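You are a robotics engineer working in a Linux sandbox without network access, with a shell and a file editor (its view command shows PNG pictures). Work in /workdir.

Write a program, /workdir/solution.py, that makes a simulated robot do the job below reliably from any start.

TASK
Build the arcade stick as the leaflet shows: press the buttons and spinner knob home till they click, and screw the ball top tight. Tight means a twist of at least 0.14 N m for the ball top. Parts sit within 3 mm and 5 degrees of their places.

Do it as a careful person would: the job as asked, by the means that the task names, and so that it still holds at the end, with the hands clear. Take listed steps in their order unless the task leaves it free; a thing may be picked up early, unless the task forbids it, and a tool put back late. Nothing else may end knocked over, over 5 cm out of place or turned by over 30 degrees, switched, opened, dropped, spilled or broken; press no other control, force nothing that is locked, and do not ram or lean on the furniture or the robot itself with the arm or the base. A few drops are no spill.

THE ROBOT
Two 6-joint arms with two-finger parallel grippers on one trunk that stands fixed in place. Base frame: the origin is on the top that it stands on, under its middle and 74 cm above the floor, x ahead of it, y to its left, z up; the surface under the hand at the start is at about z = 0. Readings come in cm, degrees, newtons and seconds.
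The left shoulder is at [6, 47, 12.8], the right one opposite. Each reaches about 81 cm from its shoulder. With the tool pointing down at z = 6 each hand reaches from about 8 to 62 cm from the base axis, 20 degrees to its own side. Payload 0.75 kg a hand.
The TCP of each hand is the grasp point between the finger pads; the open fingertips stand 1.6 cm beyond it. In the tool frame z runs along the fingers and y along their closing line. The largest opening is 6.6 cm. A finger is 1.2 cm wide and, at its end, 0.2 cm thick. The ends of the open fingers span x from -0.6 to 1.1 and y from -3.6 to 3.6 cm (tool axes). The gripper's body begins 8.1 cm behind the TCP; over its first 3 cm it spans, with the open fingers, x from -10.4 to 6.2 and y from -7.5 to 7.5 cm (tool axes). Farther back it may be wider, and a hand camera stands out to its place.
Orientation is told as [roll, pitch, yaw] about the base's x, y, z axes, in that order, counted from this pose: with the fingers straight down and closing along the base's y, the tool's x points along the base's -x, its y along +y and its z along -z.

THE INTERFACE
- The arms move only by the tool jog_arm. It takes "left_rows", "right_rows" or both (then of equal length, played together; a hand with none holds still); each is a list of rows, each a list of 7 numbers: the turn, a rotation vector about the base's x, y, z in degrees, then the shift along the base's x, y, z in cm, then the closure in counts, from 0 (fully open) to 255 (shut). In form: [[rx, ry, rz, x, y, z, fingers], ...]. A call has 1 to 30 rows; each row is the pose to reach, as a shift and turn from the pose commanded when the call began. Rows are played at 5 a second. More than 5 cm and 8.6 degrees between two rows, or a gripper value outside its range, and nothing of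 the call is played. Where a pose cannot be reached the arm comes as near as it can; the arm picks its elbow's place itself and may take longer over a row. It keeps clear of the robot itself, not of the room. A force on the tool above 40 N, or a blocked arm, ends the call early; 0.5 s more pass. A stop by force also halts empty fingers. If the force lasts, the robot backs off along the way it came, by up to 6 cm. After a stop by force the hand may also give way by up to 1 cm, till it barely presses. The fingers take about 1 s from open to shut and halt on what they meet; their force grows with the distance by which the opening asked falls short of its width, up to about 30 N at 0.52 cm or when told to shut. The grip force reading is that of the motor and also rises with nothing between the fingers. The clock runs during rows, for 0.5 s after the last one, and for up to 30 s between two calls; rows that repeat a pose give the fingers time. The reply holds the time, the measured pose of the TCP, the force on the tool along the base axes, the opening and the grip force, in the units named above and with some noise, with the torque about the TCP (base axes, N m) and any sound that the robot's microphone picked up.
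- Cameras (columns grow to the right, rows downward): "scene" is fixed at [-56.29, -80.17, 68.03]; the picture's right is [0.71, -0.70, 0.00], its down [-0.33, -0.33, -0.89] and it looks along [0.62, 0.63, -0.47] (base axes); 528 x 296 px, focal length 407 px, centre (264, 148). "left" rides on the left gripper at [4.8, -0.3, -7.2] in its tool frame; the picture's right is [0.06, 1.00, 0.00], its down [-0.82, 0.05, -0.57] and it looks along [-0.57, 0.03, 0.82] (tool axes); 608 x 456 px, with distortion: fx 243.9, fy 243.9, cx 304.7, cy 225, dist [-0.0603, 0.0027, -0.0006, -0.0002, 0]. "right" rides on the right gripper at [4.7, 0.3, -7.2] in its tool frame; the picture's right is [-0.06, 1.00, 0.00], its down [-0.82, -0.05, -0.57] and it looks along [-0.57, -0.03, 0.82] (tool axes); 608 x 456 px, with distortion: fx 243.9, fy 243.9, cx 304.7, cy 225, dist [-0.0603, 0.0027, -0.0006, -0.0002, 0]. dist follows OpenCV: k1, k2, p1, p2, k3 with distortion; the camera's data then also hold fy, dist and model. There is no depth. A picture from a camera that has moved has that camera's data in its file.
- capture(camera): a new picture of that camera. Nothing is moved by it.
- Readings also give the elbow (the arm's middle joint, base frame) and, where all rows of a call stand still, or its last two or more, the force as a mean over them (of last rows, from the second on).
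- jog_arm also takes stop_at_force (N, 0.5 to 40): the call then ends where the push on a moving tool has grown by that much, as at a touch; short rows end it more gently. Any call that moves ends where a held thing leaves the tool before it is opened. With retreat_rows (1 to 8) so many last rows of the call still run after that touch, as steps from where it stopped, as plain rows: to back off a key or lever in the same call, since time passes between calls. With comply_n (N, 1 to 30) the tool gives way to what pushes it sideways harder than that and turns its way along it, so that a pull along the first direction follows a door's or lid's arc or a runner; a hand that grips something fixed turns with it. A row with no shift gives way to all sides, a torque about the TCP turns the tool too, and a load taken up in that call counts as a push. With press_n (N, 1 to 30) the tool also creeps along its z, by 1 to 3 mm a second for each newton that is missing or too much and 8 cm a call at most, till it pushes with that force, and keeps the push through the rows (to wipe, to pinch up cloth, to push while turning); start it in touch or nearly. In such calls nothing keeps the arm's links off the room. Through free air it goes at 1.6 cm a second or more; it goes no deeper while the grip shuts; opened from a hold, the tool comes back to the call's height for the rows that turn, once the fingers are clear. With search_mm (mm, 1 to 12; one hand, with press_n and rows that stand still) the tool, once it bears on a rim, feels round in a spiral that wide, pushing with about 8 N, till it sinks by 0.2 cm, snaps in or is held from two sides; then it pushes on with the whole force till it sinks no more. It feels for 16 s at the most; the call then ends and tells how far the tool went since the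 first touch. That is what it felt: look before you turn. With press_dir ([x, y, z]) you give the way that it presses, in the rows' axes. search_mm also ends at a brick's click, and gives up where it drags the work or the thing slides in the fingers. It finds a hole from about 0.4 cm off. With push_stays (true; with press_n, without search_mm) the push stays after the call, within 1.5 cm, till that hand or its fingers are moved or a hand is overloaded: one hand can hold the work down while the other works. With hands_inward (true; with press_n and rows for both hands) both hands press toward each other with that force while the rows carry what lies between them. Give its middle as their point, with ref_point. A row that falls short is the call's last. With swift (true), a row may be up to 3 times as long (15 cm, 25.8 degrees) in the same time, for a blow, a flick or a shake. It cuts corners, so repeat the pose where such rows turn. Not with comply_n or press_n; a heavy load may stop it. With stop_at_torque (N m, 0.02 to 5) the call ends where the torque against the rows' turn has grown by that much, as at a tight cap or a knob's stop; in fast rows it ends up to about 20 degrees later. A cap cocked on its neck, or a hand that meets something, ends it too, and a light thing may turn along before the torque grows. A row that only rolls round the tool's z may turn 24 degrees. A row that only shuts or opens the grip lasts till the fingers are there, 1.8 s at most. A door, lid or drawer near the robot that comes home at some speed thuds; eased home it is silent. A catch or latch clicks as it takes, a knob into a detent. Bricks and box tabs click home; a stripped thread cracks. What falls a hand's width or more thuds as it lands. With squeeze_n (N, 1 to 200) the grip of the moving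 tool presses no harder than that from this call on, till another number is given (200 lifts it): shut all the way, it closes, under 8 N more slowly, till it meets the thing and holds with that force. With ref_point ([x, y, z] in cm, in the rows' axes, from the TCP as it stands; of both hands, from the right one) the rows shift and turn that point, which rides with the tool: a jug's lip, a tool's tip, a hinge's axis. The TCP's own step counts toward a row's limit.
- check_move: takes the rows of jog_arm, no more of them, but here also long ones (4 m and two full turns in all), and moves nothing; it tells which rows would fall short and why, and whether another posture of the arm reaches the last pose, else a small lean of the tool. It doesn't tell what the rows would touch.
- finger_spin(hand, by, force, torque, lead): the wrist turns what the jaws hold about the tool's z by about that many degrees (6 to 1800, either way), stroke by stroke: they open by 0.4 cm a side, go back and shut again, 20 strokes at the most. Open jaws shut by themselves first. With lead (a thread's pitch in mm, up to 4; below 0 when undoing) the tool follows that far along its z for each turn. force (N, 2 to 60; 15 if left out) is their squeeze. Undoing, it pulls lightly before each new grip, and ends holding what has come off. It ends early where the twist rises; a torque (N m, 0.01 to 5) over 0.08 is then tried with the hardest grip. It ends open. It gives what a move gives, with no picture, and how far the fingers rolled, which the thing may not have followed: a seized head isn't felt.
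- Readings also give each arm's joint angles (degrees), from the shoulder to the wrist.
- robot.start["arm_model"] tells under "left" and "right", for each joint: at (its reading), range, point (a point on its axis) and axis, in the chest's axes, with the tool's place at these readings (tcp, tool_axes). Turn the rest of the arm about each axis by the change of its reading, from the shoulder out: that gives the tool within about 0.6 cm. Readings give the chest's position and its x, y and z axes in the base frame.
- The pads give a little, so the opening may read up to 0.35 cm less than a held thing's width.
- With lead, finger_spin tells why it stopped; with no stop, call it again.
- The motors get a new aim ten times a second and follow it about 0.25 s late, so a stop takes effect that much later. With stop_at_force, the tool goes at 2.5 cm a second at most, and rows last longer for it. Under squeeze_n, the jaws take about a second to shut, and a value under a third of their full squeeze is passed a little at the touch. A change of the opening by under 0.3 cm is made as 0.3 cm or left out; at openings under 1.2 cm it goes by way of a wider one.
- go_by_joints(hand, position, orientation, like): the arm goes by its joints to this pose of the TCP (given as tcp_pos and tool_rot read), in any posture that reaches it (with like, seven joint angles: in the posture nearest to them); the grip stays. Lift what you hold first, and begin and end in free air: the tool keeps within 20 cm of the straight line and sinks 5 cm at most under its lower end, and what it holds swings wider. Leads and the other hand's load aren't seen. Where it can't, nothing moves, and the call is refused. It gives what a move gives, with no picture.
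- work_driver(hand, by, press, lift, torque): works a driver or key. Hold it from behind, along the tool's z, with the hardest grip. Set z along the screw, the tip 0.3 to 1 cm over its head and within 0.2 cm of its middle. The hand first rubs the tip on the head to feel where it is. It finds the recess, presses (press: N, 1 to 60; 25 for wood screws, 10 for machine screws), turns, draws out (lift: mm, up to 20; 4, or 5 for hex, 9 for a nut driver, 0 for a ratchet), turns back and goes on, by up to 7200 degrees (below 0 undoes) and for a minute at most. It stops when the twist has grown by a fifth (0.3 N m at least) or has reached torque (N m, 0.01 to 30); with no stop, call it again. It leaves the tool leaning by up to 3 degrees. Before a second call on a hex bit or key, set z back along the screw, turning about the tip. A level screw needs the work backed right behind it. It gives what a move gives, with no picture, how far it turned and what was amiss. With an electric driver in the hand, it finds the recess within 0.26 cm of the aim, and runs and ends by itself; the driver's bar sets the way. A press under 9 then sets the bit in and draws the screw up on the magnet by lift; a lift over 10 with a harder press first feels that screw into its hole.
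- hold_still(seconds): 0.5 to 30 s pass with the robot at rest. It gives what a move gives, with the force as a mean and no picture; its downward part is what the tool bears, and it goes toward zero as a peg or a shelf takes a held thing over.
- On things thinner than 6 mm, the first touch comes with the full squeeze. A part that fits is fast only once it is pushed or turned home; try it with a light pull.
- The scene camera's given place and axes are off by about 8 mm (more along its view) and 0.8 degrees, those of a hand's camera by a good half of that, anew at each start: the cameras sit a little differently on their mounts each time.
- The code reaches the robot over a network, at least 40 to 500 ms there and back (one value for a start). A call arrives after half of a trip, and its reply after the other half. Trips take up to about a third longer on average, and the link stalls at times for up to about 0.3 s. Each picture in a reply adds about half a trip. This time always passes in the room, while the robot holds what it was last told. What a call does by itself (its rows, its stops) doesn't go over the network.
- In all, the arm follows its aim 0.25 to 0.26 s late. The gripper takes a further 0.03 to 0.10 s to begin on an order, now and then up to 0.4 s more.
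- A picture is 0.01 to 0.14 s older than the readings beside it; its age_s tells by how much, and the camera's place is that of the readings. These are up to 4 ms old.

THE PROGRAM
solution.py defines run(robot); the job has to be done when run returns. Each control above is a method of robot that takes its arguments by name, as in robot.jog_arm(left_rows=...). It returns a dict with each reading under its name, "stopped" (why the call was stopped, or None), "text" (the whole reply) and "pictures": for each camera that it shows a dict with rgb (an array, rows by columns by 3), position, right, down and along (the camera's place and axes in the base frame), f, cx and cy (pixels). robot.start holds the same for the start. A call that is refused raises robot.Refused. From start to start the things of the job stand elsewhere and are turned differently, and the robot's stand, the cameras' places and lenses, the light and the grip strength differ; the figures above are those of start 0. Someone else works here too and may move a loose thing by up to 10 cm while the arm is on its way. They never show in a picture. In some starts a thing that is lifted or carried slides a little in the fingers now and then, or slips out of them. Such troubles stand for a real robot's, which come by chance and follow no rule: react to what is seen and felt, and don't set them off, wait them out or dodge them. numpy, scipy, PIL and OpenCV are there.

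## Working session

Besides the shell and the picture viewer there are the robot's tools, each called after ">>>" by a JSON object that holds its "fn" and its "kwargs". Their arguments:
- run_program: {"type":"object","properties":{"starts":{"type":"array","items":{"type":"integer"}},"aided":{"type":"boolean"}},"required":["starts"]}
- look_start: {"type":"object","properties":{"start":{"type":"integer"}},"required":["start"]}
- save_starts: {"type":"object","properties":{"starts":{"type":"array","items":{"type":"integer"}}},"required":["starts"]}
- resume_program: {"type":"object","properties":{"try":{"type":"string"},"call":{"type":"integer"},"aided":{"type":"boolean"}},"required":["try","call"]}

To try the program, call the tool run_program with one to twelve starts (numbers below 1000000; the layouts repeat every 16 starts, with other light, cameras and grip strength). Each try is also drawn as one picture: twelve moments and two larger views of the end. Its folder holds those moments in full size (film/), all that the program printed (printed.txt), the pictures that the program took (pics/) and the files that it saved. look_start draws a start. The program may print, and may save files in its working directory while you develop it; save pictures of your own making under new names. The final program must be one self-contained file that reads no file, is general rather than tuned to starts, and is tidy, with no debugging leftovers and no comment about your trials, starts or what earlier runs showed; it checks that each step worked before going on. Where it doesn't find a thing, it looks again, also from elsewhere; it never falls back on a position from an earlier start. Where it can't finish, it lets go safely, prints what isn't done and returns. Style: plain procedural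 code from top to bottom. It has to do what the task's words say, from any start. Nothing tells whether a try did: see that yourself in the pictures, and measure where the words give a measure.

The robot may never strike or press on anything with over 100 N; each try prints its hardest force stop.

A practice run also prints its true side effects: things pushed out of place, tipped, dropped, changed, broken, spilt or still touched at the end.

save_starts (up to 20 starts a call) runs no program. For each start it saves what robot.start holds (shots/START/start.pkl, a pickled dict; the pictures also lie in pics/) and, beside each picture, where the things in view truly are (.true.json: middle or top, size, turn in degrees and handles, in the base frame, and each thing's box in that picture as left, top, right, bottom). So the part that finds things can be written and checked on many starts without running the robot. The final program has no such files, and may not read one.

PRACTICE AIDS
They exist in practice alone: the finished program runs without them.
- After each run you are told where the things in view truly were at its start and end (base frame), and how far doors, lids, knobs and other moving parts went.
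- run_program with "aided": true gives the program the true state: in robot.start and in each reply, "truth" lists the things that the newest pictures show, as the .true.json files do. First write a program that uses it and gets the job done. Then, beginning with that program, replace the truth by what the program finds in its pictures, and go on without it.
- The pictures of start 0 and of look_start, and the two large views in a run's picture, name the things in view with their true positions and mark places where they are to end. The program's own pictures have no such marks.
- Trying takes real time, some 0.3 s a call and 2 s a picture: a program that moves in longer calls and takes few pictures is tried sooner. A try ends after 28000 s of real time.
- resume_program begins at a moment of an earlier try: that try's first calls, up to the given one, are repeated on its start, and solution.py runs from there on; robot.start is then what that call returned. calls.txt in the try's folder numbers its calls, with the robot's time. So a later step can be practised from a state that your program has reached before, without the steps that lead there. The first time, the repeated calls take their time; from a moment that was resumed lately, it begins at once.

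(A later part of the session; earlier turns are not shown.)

View /workdir/pics/a.png

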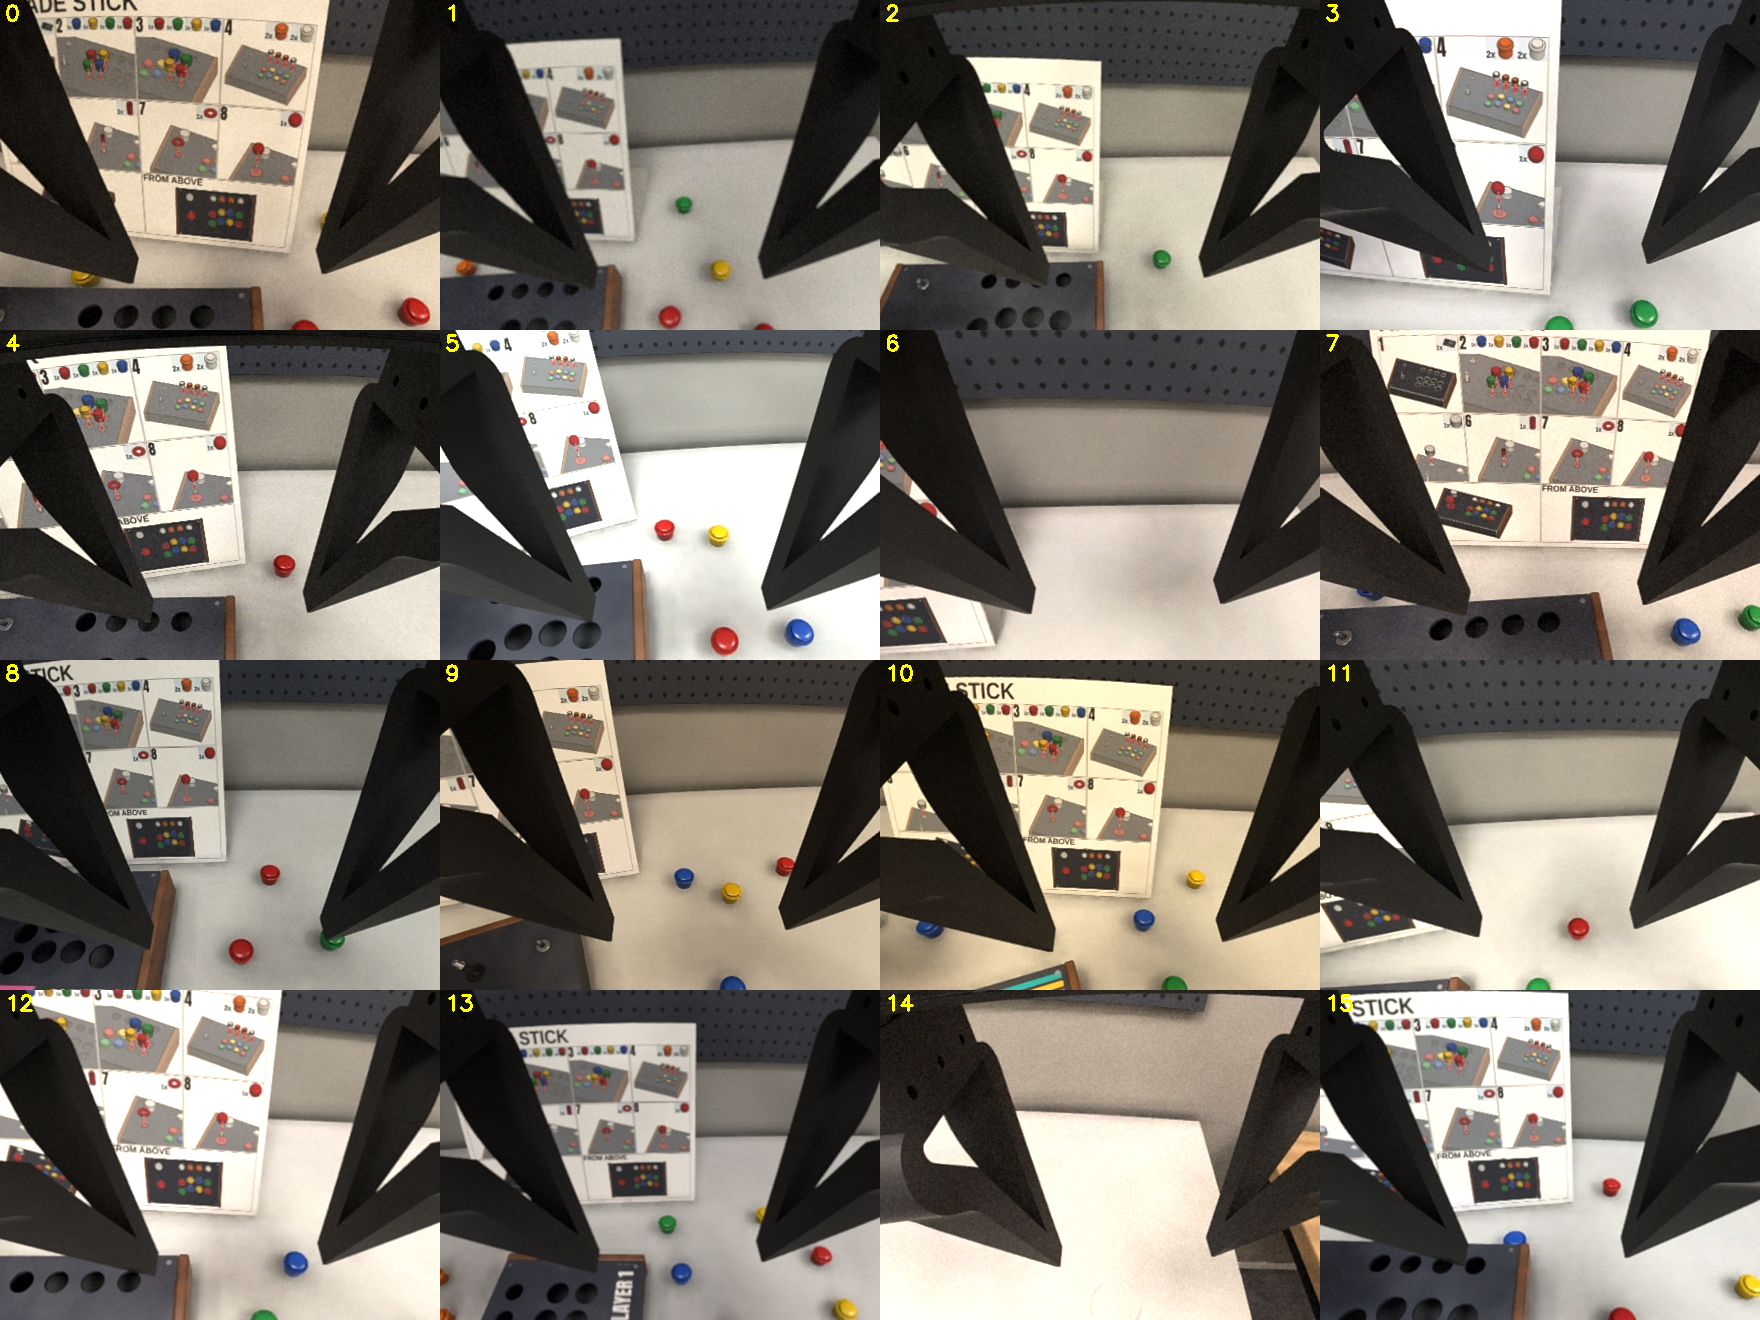

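View /workdir/runs/002_start6/pics/000_scene.png

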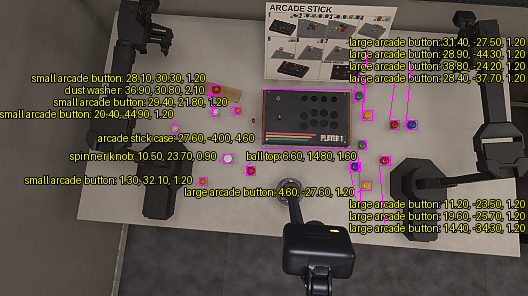

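```bash
cd /workdir; python3 -c "
import cv2,numpy as np
ims=[]
for s in range(16):
    i=cv2.imread(f'shots/{s}/pics/000_left.png')[0:228,304:608]
    i=cv2.resize(np.clip(i*1.4,0,255).astype(np.uint8),None,fx=1.5,fy=1.5,interpolation=cv2.INTER_CUBIC)
    cv2.putText(i,str(s),(5,20),0,0.7,(0,255,255),2)
    ims.append(i)
cv2.imwrite('pics/a.png',np.vstack([np.hstack(ims[r*4:r*4+4]) for r in range(4)]))
i=cv2.imread('shots/10/pics/000_left.png')[80:230,400:570]
cv2.imwrite('pics/b.png',cv2.resize(np.clip(i*1.5,0,255).astype(np.uint8),None,fx=5,fy=5,interpolation=cv2.INTER_CUBIC))
"
```

```text
(no output)
```

View /workdir/pics/a.png

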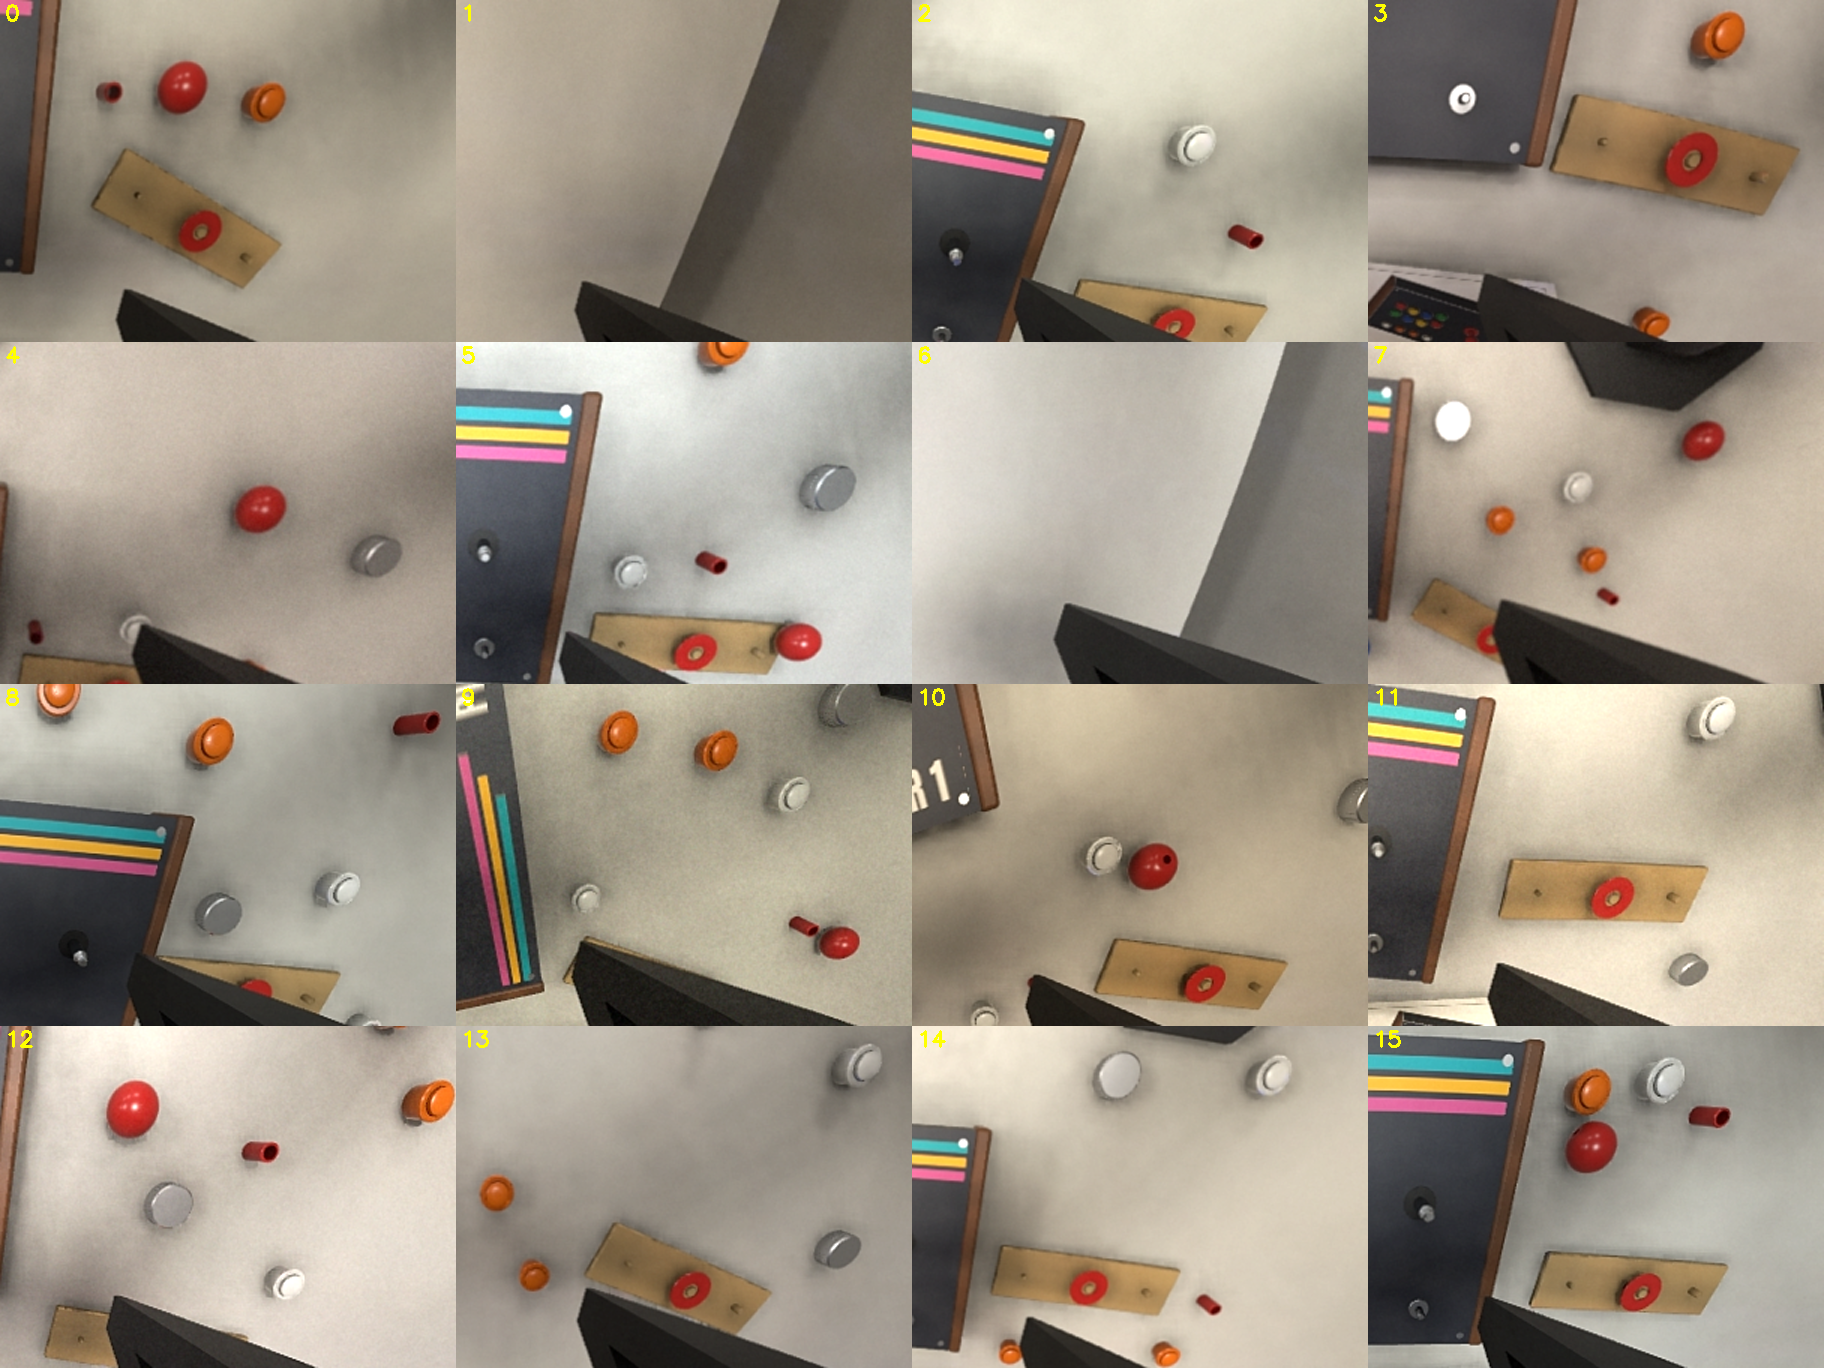

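View /workdir/pics/b.png

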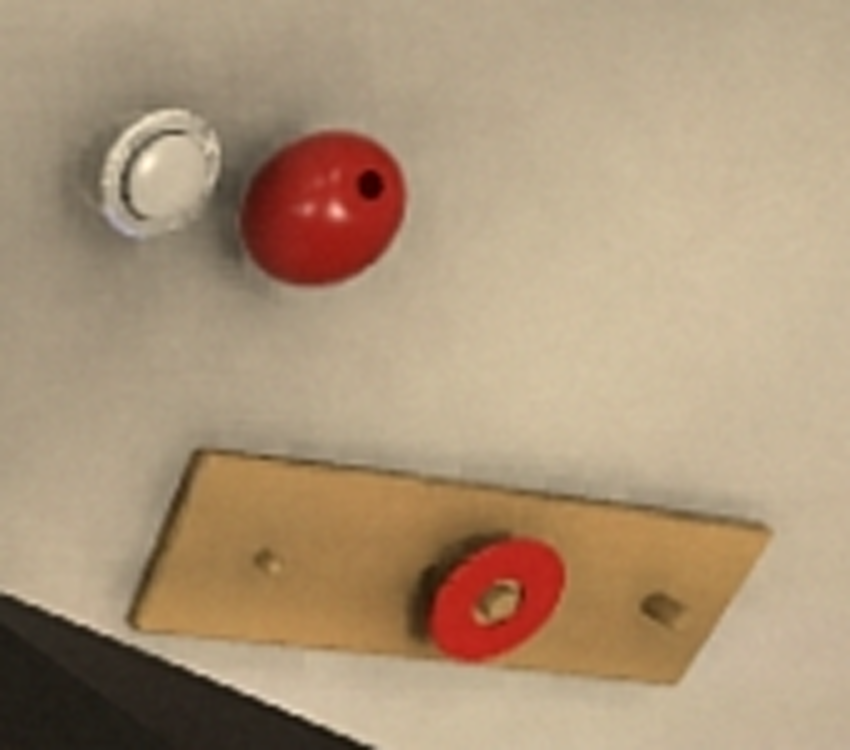

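```bash
mkdir -p /workdir/dev && cd /workdir/dev && cat > base.py <<'E'
import numpy as np, cv2, pickle, time, json
from scipy.spatial.transform import Rotation as Rot
DOWN = np.diag([-1.0, 1.0, -1.0])
ST = {}
LOG = []
def rpy(a): return Rot.from_euler('xyz', a, degrees=True).as_matrix() @ DOWN
def to_rpy(R): return Rot.from_matrix(R @ DOWN).as_euler('xyz', degrees=True)
def note(r, tag=''):
    ST['r'] = r
    LOG.append((tag, {k: v for k, v in r.items() if k != 'pictures'}, {c: dict(p) for c, p in r.get('pictures', {}).items()} if ST.get('keep', True) else {}))
    return r
def pose(h):
    r = ST['r']
    return np.array(r[h + '_tcp_pos'], float), rpy(r[h + '_tool_rot'])
def init(robot):
    ST['robot'] = robot; ST['grip'] = {'left': 0, 'right': 0}
    note(robot.start, 'start')
def jog(h, rows, tag='jog', **kw):
    return note(ST['robot'].jog_arm(**{h + '_rows': [[float(x) for x in r] for r in rows]}, **kw), tag)
def move(h, p=None, R=None, grip=None, step=3.0, rest=1, tag='move', **kw):
    p0, R0 = pose(h)
    d = np.zeros(3) if p is None else np.array(p, float) - p0
    w = np.zeros(3) if R is None else Rot.from_matrix(R @ R0.T).as_rotvec(degrees=True)
    if grip is not None: ST['grip'][h] = grip
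    n = int(max(1, np.ceil(np.linalg.norm(d) / step), np.ceil(np.linalg.norm(w) / 8)))
    assert n + rest <= 30
    rows = [[*(w * min(i, n) / n), *(d * min(i, n) / n), ST['grip'][h]] for i in range(1, n + 1 + rest)]
    return jog(h, rows, tag, **kw)
def shot(c, tag=''):
    r = note(ST['robot'].capture(camera=c), 'shot ' + tag)
    return r['pictures'][c]
def show(h, tag=''):
    r = ST['r']
    print(tag, 't', r['time_s'], r[h + '_tcp_pos'], r[h + '_tool_rot'], 'F', r[h + '_contact_force'], 'M', r[h + '_moment'], 'open', r[h + '_opening'], r[h + '_gripper_force'], 'stop', r['stopped'], list(r.get('pictures', {})))
def dump():
    pickle.dump(LOG, open('log.pkl', 'wb'))
E
cat > e1.py <<'E'
def run(robot):
    init(robot)
    print(robot.start['truth'])
    h='left'
    t=time.time()
    r=move(h,[28,5,24],rpy([0,0,0])); show(h); print(r['text'], time.time()-t)
    print([ (k,type(v)) for k,v in r.items()])
    r=robot.capture(camera='left'); print(r['text']); print(list(r))
    move('right',[30,-35,24],rpy([0,0,0]))
    for p,a in [([28,2,24],[0,0,0]),([24,2,20],[0,25,0]),([28,2,14],[0,0,0]),([28,-3,12],[0,0,0]),([30,12,14],[0,0,0]),([27,25,10],[0,0,0]),([27,32,8],[0,0,0]),([37,33,8],[0,0,0]),([44,38,12],[0,0,0])]:
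        move(h,p,rpy(a)); show(h,str(p)); move(h,p,rpy(a)); show(h,'  again'); 
        r=robot.capture(camera=h); LOG.append(('shot',{k:v for k,v in r.items() if k!='pictures'},r['pictures']))
    dump()
E
cat base.py e1.py > ../solution.py
```

```text
(no output)
```

>>> {"fn": "run_program", "kwargs": {"starts": [0], "aided": true}}

```text
start 0: the program ran to its end; ended at 31 s after 30 calls; force stops 0; side effects: none; picture: runs/003_start0/film.png
truly, at the start (base frame, cm): arcade stick case middle [29.8, 2.0, 4.6], turned -90.0 degrees; shaft sleeve middle [27.0, 23.0, 1.3], turned 143.0 degrees; dust washer middle [36.9, 33.2, 2.1], turned -113.0 degrees; large arcade button middle [35.9, -19.2, 1.2], turned -164.0 degrees; large arcade button middle [12.8, -3.4, 1.2], turned 25.0 degrees; large arcade button middle [52.4, -26.3, 1.2], turned 15.0 degrees; large arcade button middle [25.9, -18.9, 1.2], turned 171.0 degrees; large arcade button middle [4.1, -30.6, 1.2], turned -28.0 degrees; large arcade button middle [43.6, 7.7, 1.2], turned 101.0 degrees; large arcade button middle [23.1, -32.0, 1.2], turned 27.0 degrees; large arcade button middle [38.1, -33.2, 1.2], turned 86.0 degrees; small arcade button middle [10.9, 29.5, 1.2], turned -159.0 degrees; small arcade button middle [26.7, 35.3, 1.2], turned -54.0 degrees; small arcade button middle [47.1, 31.3, 1.2], turned -7.0 degrees; small arcade button middle [12.0, 11.3, 1.2], turned -17.0 degrees; spinner knob middle [51.2, 43.3, 0.9], turned 29.0 degrees
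truly, at the end (base frame, cm): arcade stick case middle [29.8, 2.0, 4.6], turned -90.0 degrees; dust washer middle [36.9, 33.2, 2.1], turned -113.0 degrees; large arcade button middle [35.9, -19.2, 1.2], turned -164.0 degrees; large arcade button middle [12.8, -3.4, 1.2], turned 25.0 degrees; large arcade button middle [52.4, -26.3, 1.2], turned 15.0 degrees; large arcade button middle [25.9, -18.9, 1.2], turned 171.0 degrees; large arcade button middle [4.1, -30.6, 1.2], turned -28.0 degrees; large arcade button middle [43.6, 7.7, 1.2], turned 101.0 degrees; large arcade button middle [23.1, -32.0, 1.2], turned 27.0 degrees; large arcade button middle [38.1, -33.2, 1.2], turned 86.0 degrees; small arcade button middle [10.9, 29.5, 1.2], turned -159.0 degrees; small arcade button middle [26.7, 35.3, 1.2], turned -54.0 degrees; small arcade button middle [47.1, 31.3, 1.2], turned -7.0 degrees; small arcade button middle [12.0, 11.3, 1.2], turned -17.0 degrees; spinner knob middle [51.2, 43.3, 0.9], turned 29.0 degrees; ball top middle [26.3, 28.3, 1.6], turned 87.0 degrees
<class 'list'>), ("left joints allow a turn about the tool's z of", <class 'list'>), ('chest position', <class 'list'>), ('chest axes', <class 'list'>), ('truth', <class 'list'>), ('pictures', <class 'dict'>)]
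taken
['stopped', 'text', 'taken', 'truth', 'pictures']
[28, 2, 24] t 5.6 [28.11, 1.97, 23.84] [0.0, -0.2, -0.2] F [-2.9, 5.3, -2.3] M [-0.09, -0.05, 0.0] open 6.61 0.1 stop None []
  again t 6.6 [28.03, 1.99, 24.09] [0.2, 0.2, 0.3] F [-2.7, 5.6, -2.2] M [-0.03, -0.04, -0.01] open 6.61 0.0 stop None []
[24, 2, 20] t 8.6 [23.87, 1.86, 20.33] [-0.3, 24.3, 0.1] F [0.8, -0.6, 0.5] M [0.07, 0.02, -0.02] open 6.61 0.1 stop None []
  again t 9.7 [23.94, 2.05, 19.98] [0.0, 25.3, 0.4] F [0.1, -0.2, 1.4] M [0.09, -0.02, 0.0] open 6.61 0.1 stop None []
[28, 2, 14] t 11.6 [28.09, 2.07, 12.61] [1.4, 1.2, -0.4] F [3.6, -4.9, 0.3] M [0.05, 0.04, 0.0] open 6.61 0.1 stop None []
  again t 12.7 [28.1, 2.05, 13.97] [0.2, -0.3, 0.0] F [2.9, -4.8, 0.6] M [0.05, 0.04, 0.04] open 6.61 0.0 stop None []
[28, -3, 12] t 14.2 [27.89, -2.88, 13.04] [-0.8, -0.7, -0.1] F [-2.0, 4.7, -1.1] M [-0.06, -0.05, 0.0] open 6.61 0.2 stop None []
  again t 15.2 [27.83, -3.05, 11.98] [-0.2, 0.0, -0.1] F [-2.6, 5.5, -0.3] M [-0.03, -0.07, -0.01] open 6.61 0.1 stop None []
[30, 12, 14] t 17.5 [30.13, 11.91, 13.59] [0.3, 0.7, 0.4] F [1.7, -3.4, 0.7] M [0.09, 0.02, 0.01] open 6.61 0.0 stop None []
  again t 18.6 [30.03, 11.98, 13.96] [0.0, 0.2, 0.1] F [1.5, -2.8, 0.2] M [0.03, 0.07, 0.04] open 6.61 0.0 stop None []
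[27, 25, 10] t 20.7 [26.83, 24.95, 10.7] [-0.5, -0.1, -0.1] F [2.4, -1.7, 0.3] M [0.04, 0.02, -0.03] open 6.61 0.0 stop None []
  again t 21.8 [27.08, 25.04, 10.46] [-0.6, -0.9, -0.2] F [0.6, -0.2, 1.1] M [0.02, 0.07, 0.02] open 6.61 0.0 stop None []
[27, 32, 8] t 23.5 [26.92, 31.94, 7.7] [0.5, 0.4, 0.1] F [2.3, -1.8, -0.7] M [0.09, 0.03, 0.03] open 6.61 0.1 stop None []
  again t 24.5 [27.03, 32.04, 7.89] [0.2, 0.2, 0.1] F [1.5, -1.4, -0.7] M [0.0, -0.05, 0.0] open 6.61 0.0 stop None []
[37, 33, 8] t 26.4 [36.65, 33.08, 8.04] [-0.5, -0.1, 0.1] F [-1.0, 0.6, 0.0] M [-0.01, -0.05, -0.05] open 6.61 0.0 stop None []
  again t 27.5 [37.03, 33.0, 7.95] [-0.2, 0.0, -0.2] F [-2.3, 1.6, -0.4] M [-0.06, -0.03, -0.01] open 6.61 0.0 stop None []
[44, 38, 12] t 29.4 [44.04, 37.92, 11.95] [-0.1, 0.2, 0.0] F [-3.8, 1.5, -1.2] M [-0.03, -0.07, 0.02] open 6.61 0.0 stop None []
  again t 30.4 [44.05, 37.93, 11.96] [-0.1, 0.2, -0.1] F [-1.4, 0.1, -0.7] M [-0.03, -0.04, 0.02] open 6.61 0.0 stop None []
```

```bash
cd /workdir; ls runs/003_start0 runs/003_start0/pics; head -c 4500 runs/003_start0/printed.txt | tail -c 2600; cat runs/003_start0/calls.txt | head; python3 -c "
import cv2,numpy as np,glob
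fs=sorted(glob.glob('runs/003_start0/pics/*left.png'))[1:]
ims=[cv2.imread(f) for f in fs]
cv2.imwrite('pics/a.png',np.vstack([np.hstack(ims[r*3:r*3+3]) for r in range(3)]))
"
```

```text
runs/003_start0:
calls.txt
film
film.png
log.pkl
pics
printed.txt
solution.py

runs/003_start0/pics:
000_left.json
000_left.png
000_right.json
000_right.png
000_scene.json
000_scene.png
002_left.json
002_left.png
007_left.json
007_left.png
010_left.json
010_left.png
014_left.json
014_left.png
017_left.json
017_left.png
021_left.json
021_left.png
024_left.json
024_left.png
028_left.json
028_left.png
031_left.json
031_left.png
035_left.json
035_left.png
p_z': [0.0, 2.5]}, {'name': 'small arcade button', 'centre': [12.0, 11.3, 1.2], 'size': [2.7, 2.7, 2.5], 'yaw': -17.0, 'tilt': 0, 'foot_top_z': [0.0, 2.5]}, {'name': 'spinner knob', 'centre': [51.2, 43.3, 0.9], 'size': [3.2, 3.2, 1.8], 'yaw': 29.0, 'tilt': 0, 'foot_top_z': [0.0, 1.8]}]
 t 1.6 [27.92, 5.2, 24.09] [-0.1, -0.2, -0.2] F [-1.1, 4.3, -2.0] M [-0.05, -0.08, 0.0] open 6.61 0.1 stop None []
time_s: 1.6
left_tcp_pos: [27.92, 5.2, 24.09]
left_tool_rot: [-0.1, -0.2, -0.2]
left_contact_force: [-1.1, 4.3, -2.0]
left_moment: [-0.05, -0.08, 0.0]
left_opening: 6.61
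left_gripper_force: 0.1
left_joint angles: [62.4, 24.4, 0.0, 53.3, -0.1, 102.1, 62.1]
left_elbow: [14.31, 31.19, 37.71]
right_tcp_pos: [33.23, -11.65, 23.4]
right_tool_rot: [-0.7, 0.7, 0.3]
right_contact_force: [-1.3, -1.8, -2.2]
right_moment: [0.07, -0.01, -0.01]
right_opening: 6.61
right_gripper_force: 0.0
right_joint angles: [52.4, 18.6, 0.0, 63.6, 0.1, 98.8, 52.0]
right_elbow: [15.3, -34.9, 39.31]
left joints allow a turn about the tool's z of: [230.0, -110.0]
chest position: [0.01, 0.0, 12.79]
chest axes: [[1.0, 0.0, 0.0], [0.0, 1.0, 0.0], [0.0, 0.0, 1.0]] 0.9197773933410645
[('stopped', <class 'NoneType'>), ('text', <class 'str'>), ('time_s', <class 'float'>), ('left_tcp_pos', <class 'list'>), ('left_tool_rot', <class 'list'>), ('left_contact_force', <class 'list'>), ('left_moment', <class 'list'>), ('left_opening', <class 'float'>), ('left_gripper_force', <class 'float'>), ('left_joint angles', <class 'list'>), ('left_elbow', <class 'list'>), ('right_tcp_pos', <class 'list'>), ('right_tool_rot', <class 'list'>), ('right_contact_force', <class 'list'>), ('right_moment', <class 'list'>), ('right_opening', <class 'float'>), ('right_gripper_force', <class 'float'>), ('right_joint angles', <class 'list'>), ('right_elbow', <class 'list'>), ("left joints allow a turn about the tool's z of", <class 'list'>), ('chest position', <class 'list'>), ('chest axes', <class 'list'>), ('truth', <class 'list'>), ('pictures', <class 'dict'>)]
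taken
['stopped', 'text', 'taken', 'truth', 'pictures']
[28, 2, 24] t 5.6 [28.11, 1.97, 23.84] [0.0, -0.2, -0.2] F [-2.9, 5.3, -2.3] M [-0.09, -0.05, 0.0] open 6.61 0.1 stop None []
  again t 6.6 [28.03, 1.99, 24.09] [0.2, 0.2, 0.3] F [-2.7, 5.6, -2.2] M [-0.03, -0.04, -0.01] open 6.61 0.0 stop None []
[24, 2, 20] t 8.6 [23.87, 1.86, 20.33] [-0.3, 24.3, 0.1] F [0.8, -0.6, 0.5] M [0.07, 0.02, -0.02] open 6.61 0.1 stop None []
  again t 9.7 [23.94, 2.05, 19.98] [0.0, 25.3, 0.4] F [0.1, -0.2, 1.4] M [0.09, -0.02, 0.0] open 6.61 0.1 stop None []
[28, 2, 14] t 11.6 [28.09,1 1.6 s jog_arm
2 1.8 s capture
3 4.3 s jog_arm
4 5.6 s jog_arm
5 6.6 s jog_arm
6 6.8 s capture
7 8.6 s jog_arm
8 9.7 s jog_arm
9 9.8 s capture
10 11.6 s jog_arm
```

View /workdir/pics/a.png

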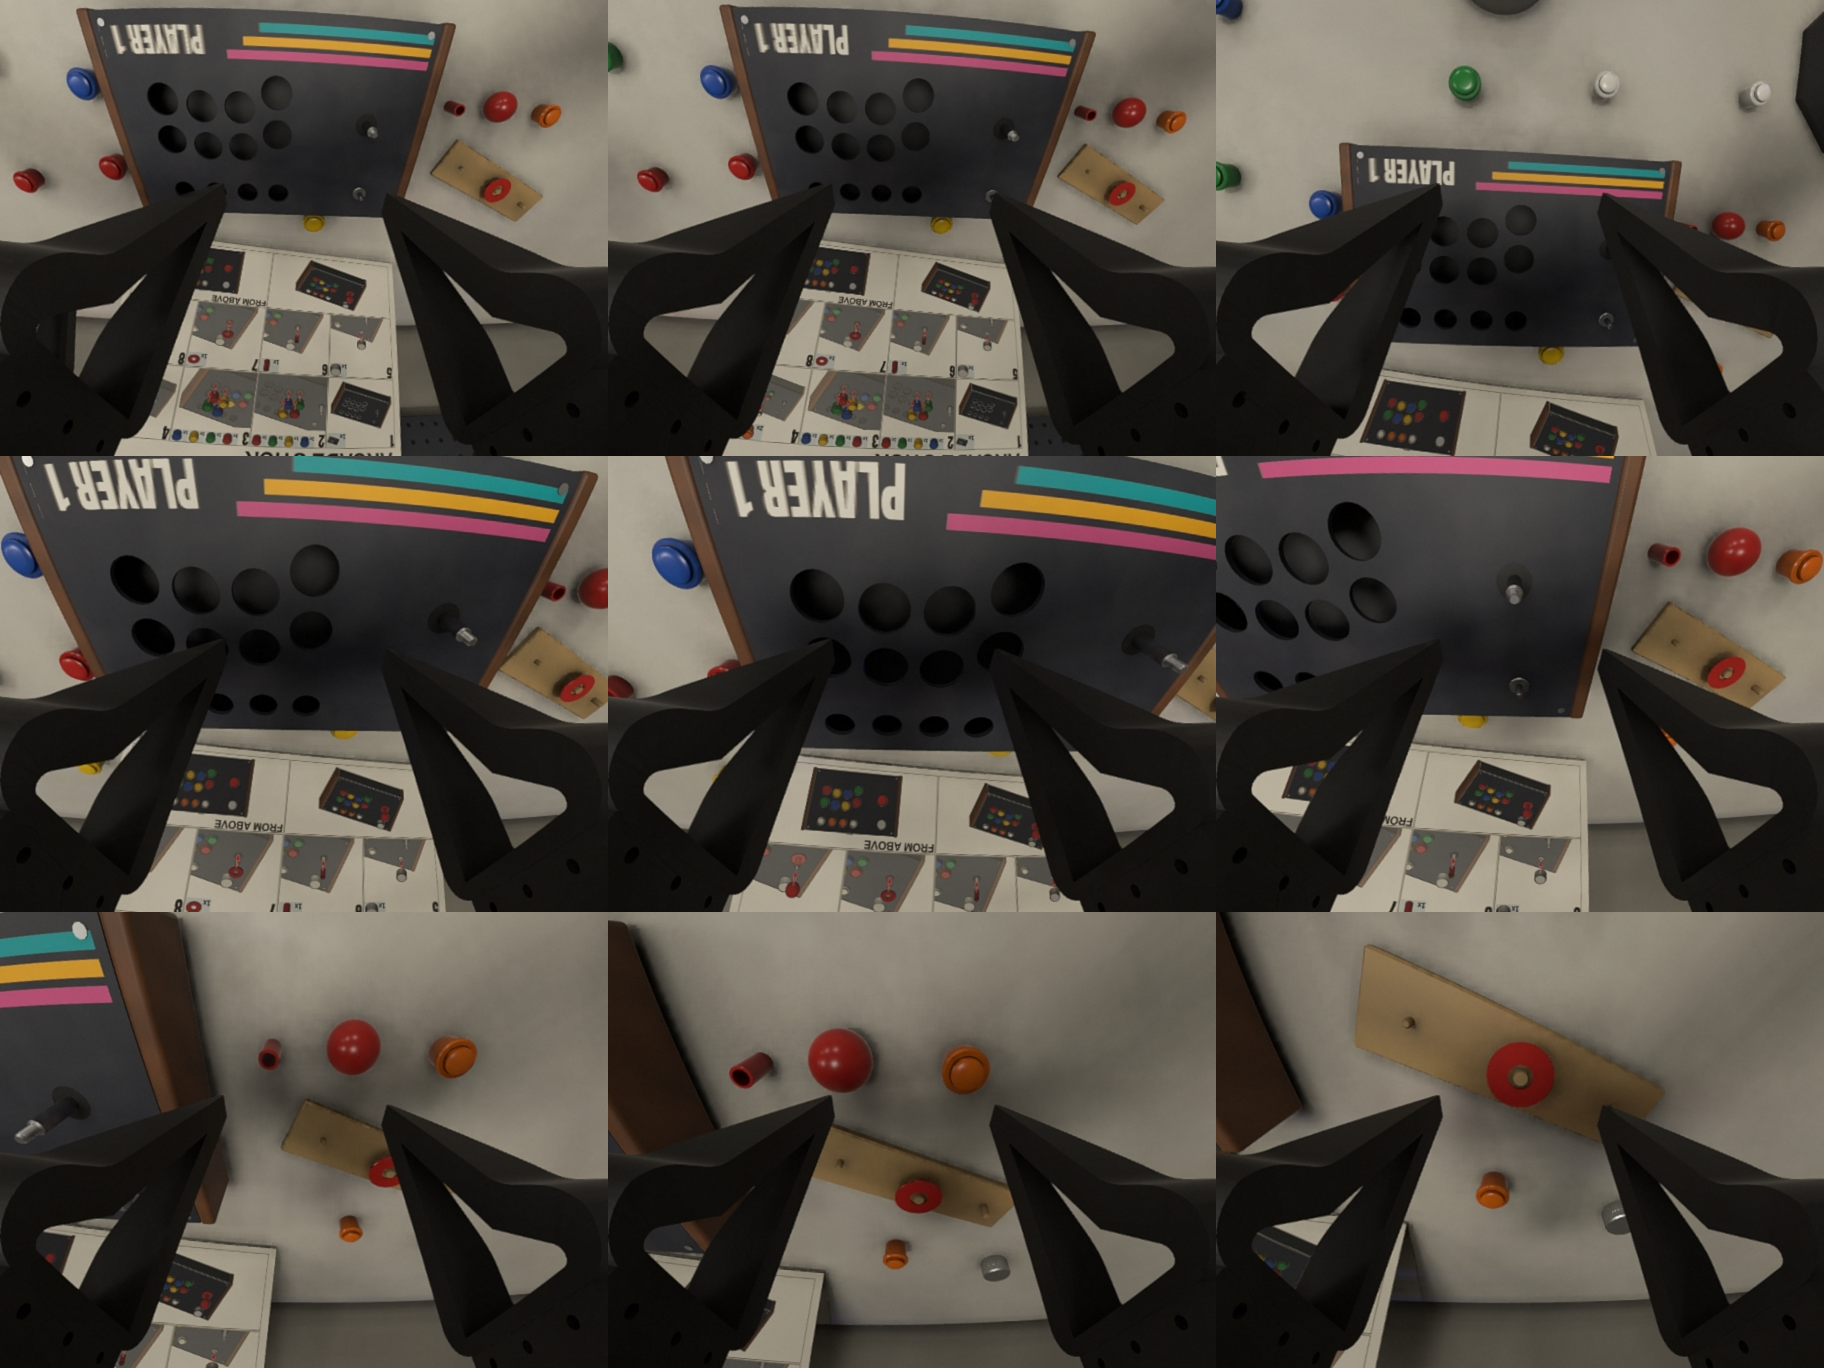

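```bash
cd /workdir/dev && cat > an1.py <<'E'
import pickle,numpy as np,cv2
L=pickle.load(open('../runs/003_start0/log.pkl','rb'))
shots=[];last=None
for t,r,p in L:
    if 'left_tcp_pos' in r: last=r
    if t=='shot': shots.append((last,p['left']))
def proj(p,X):
    R=np.array([p['right'],p['down'],p['along']]); c=(X-p['position'])@R.T
    x=c[...,0]/c[...,2]; y=c[...,1]/c[...,2]; k1,k2,p1,p2,k3=p['dist']; r2=x*x+y*y
    d=1+k1*r2+k2*r2*r2
    return np.stack([p['f']*(x*d+2*p1*x*y+p2*(r2+2*x*x))+p['cx'],p['fy']*(y*d+p1*(r2+2*y*y)+2*p2*x*y)+p['cy']],-1)
s=25
u,v=np.meshgrid(np.arange(-19*s,19*s)/s,np.arange(13*s,-13*s,-1)/s)
ims=[]
for i in (0,1,2,4):
    X=np.stack([29.8+v,2-u,0*u+5.0],-1)
    q=proj(shots[i][1],X).astype(np.float32)
    im=cv2.remap(shots[i][1]['rgb'],q[...,0],q[...,1],cv2.INTER_CUBIC)
    im=(255*(im/255)**0.6).astype(np.uint8)
    for k in range(-15,16,5): cv2.line(im,((19+k)*s,0),((19+k)*s,26*s),(0,255,0),1)
    for k in range(-10,11,5): cv2.line(im,(0,(13+k)*s),(38*s,(13+k)*s),(0,255,0),1)
    ims.append(im[...,::-1])
cv2.imwrite('../pics/a.png',np.vstack([np.hstack(ims[:2]),np.hstack(ims[2:])]))
E
python3 an1.py
```

```text
(no output)
```

View /workdir/pics/a.png

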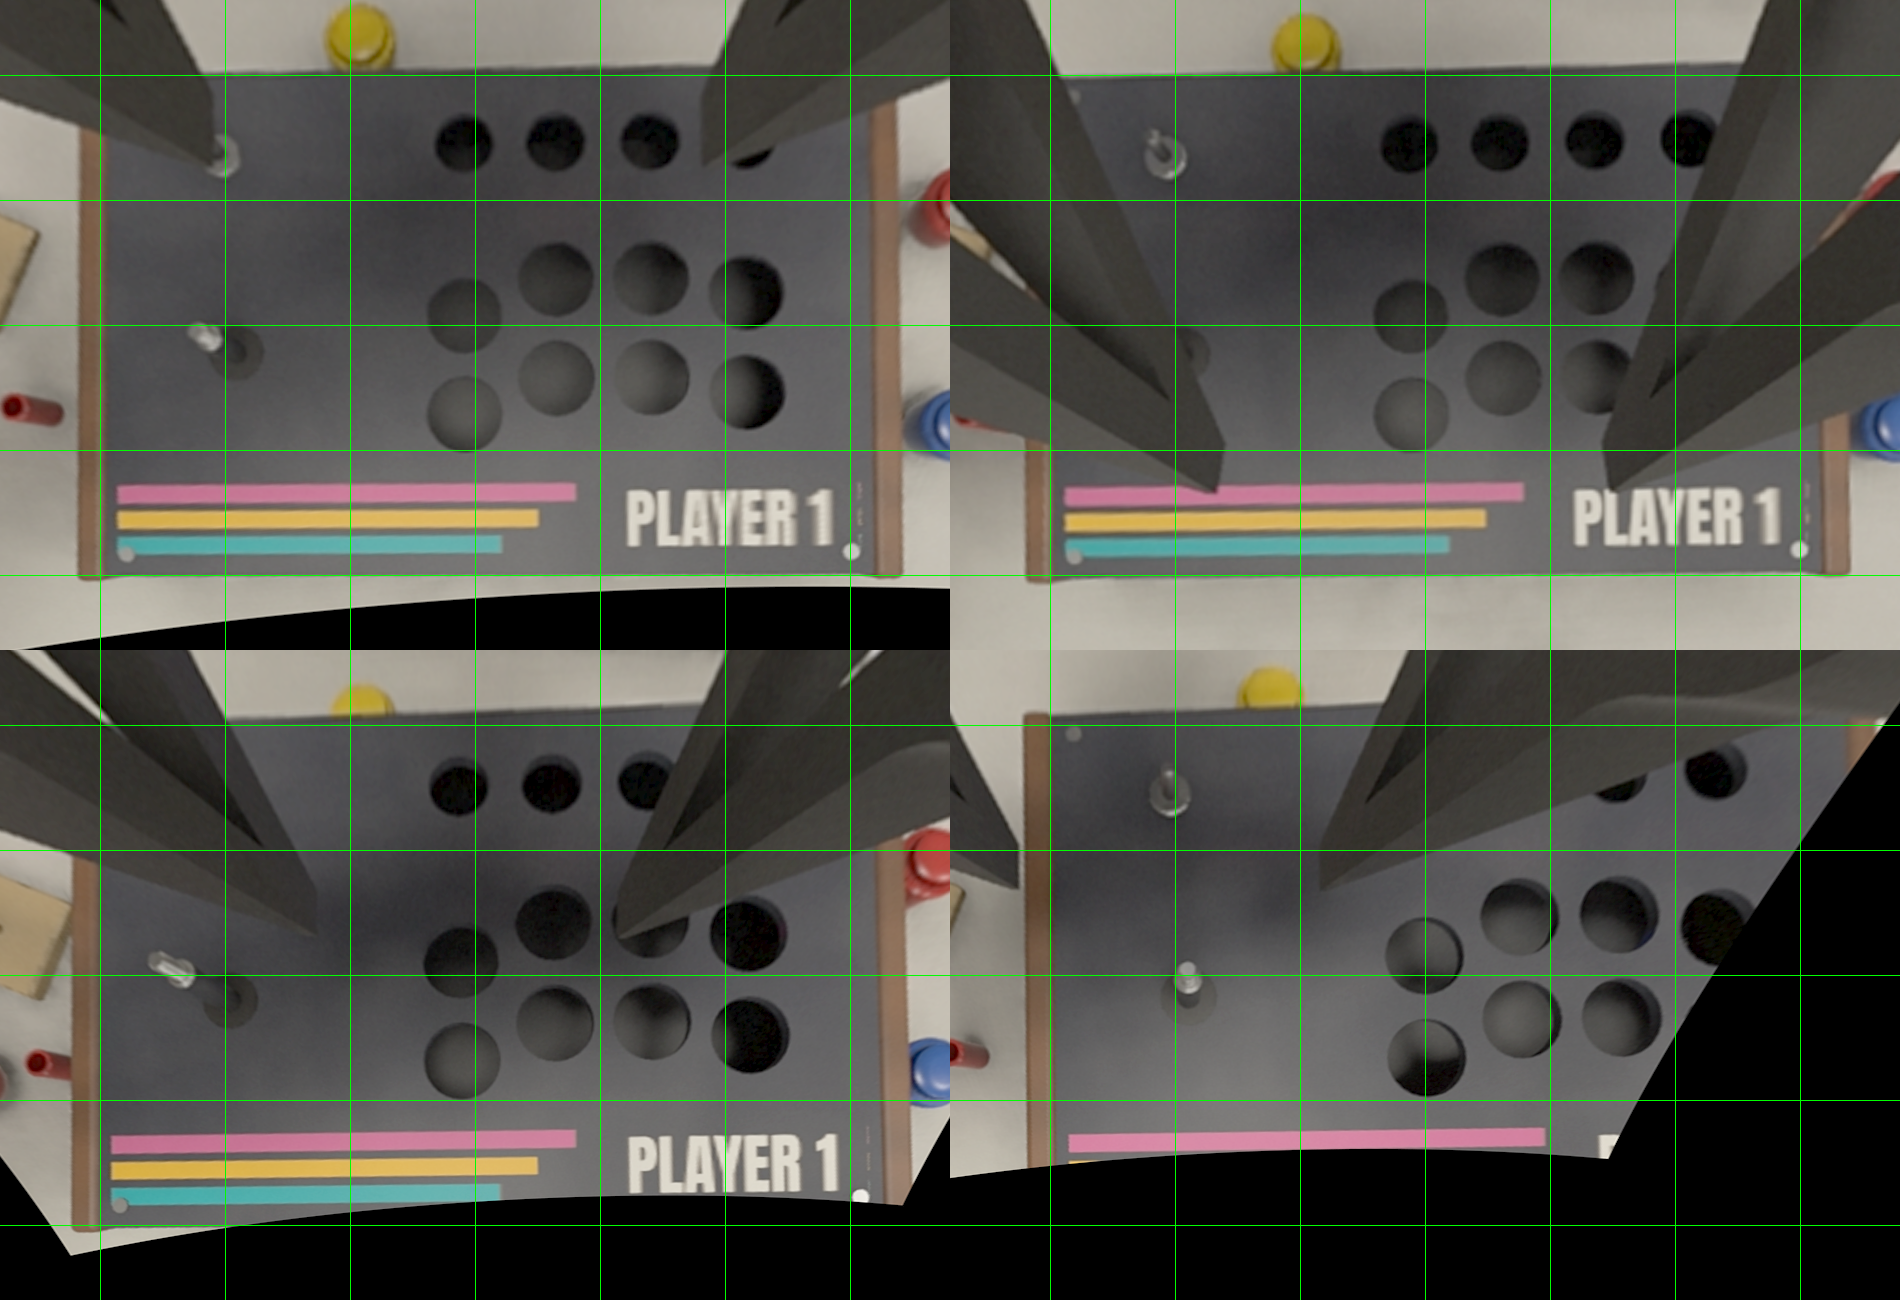

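```bash
cd /workdir/dev && python3 - <<'E'
s=open('base.py').read()
s=s.replace("""    r = note(ST['robot'].capture(camera=c), 'shot ' + tag)
    return r['pictures'][c]""","""    r = ST['robot'].capture(camera=c)
    LOG.append(('shot ' + tag, dict({k: v for k, v in ST['r'].items() if k != 'pictures'}, truth=r.get('truth')), r['pictures']))
    return r['pictures'][c]""")
s+='''
def truth(name):
    return [t for t in ST['robot'].start['truth'] if name in t['name']]
SH={'left':np.array([6,47,12.8]),'right':np.array([6,-47,12.8])}
'''
open('base.py','w').write(s)
E
cat > e2.py <<'E'
def run(robot):
    init(robot)
    c=truth('case')[0]; C=np.array(c['centre'][:2])
    rng=np.random.default_rng(1)
    for h,s in (('left',1),('right',-1)):
        move(h,[28,s*40,28],rpy([0,0,0]))
    for h,s in (('left',1),('right',-1)):
        n=0
        while n<22:
            p=np.array([*(C+rng.uniform(-1,1,2)*[7,16]+[-2,s*5]),rng.uniform(12,25)])
            az=np.degrees(np.arctan2(p[1]-SH[h][1],p[0]-6))
            a=[rng.uniform(-12,12),rng.uniform(-15,15),az+rng.uniform(-90,90)]
            if n%2: a[0]=a[1]=0
            R=rpy(a)
            w=p-20*R[:,2]
            if np.linalg.norm(w-SH[h])>57 or p[0]<15: continue
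            move(h,p,R,step=4); move(h,p,R); show(h,str(p.round(1))); shot(h); n+=1
        move(h,[28,s*40,28],rpy([0,0,0]))
    dump()
E
cat base.py e2.py > ../solution.py
```

```text
(no output)
```

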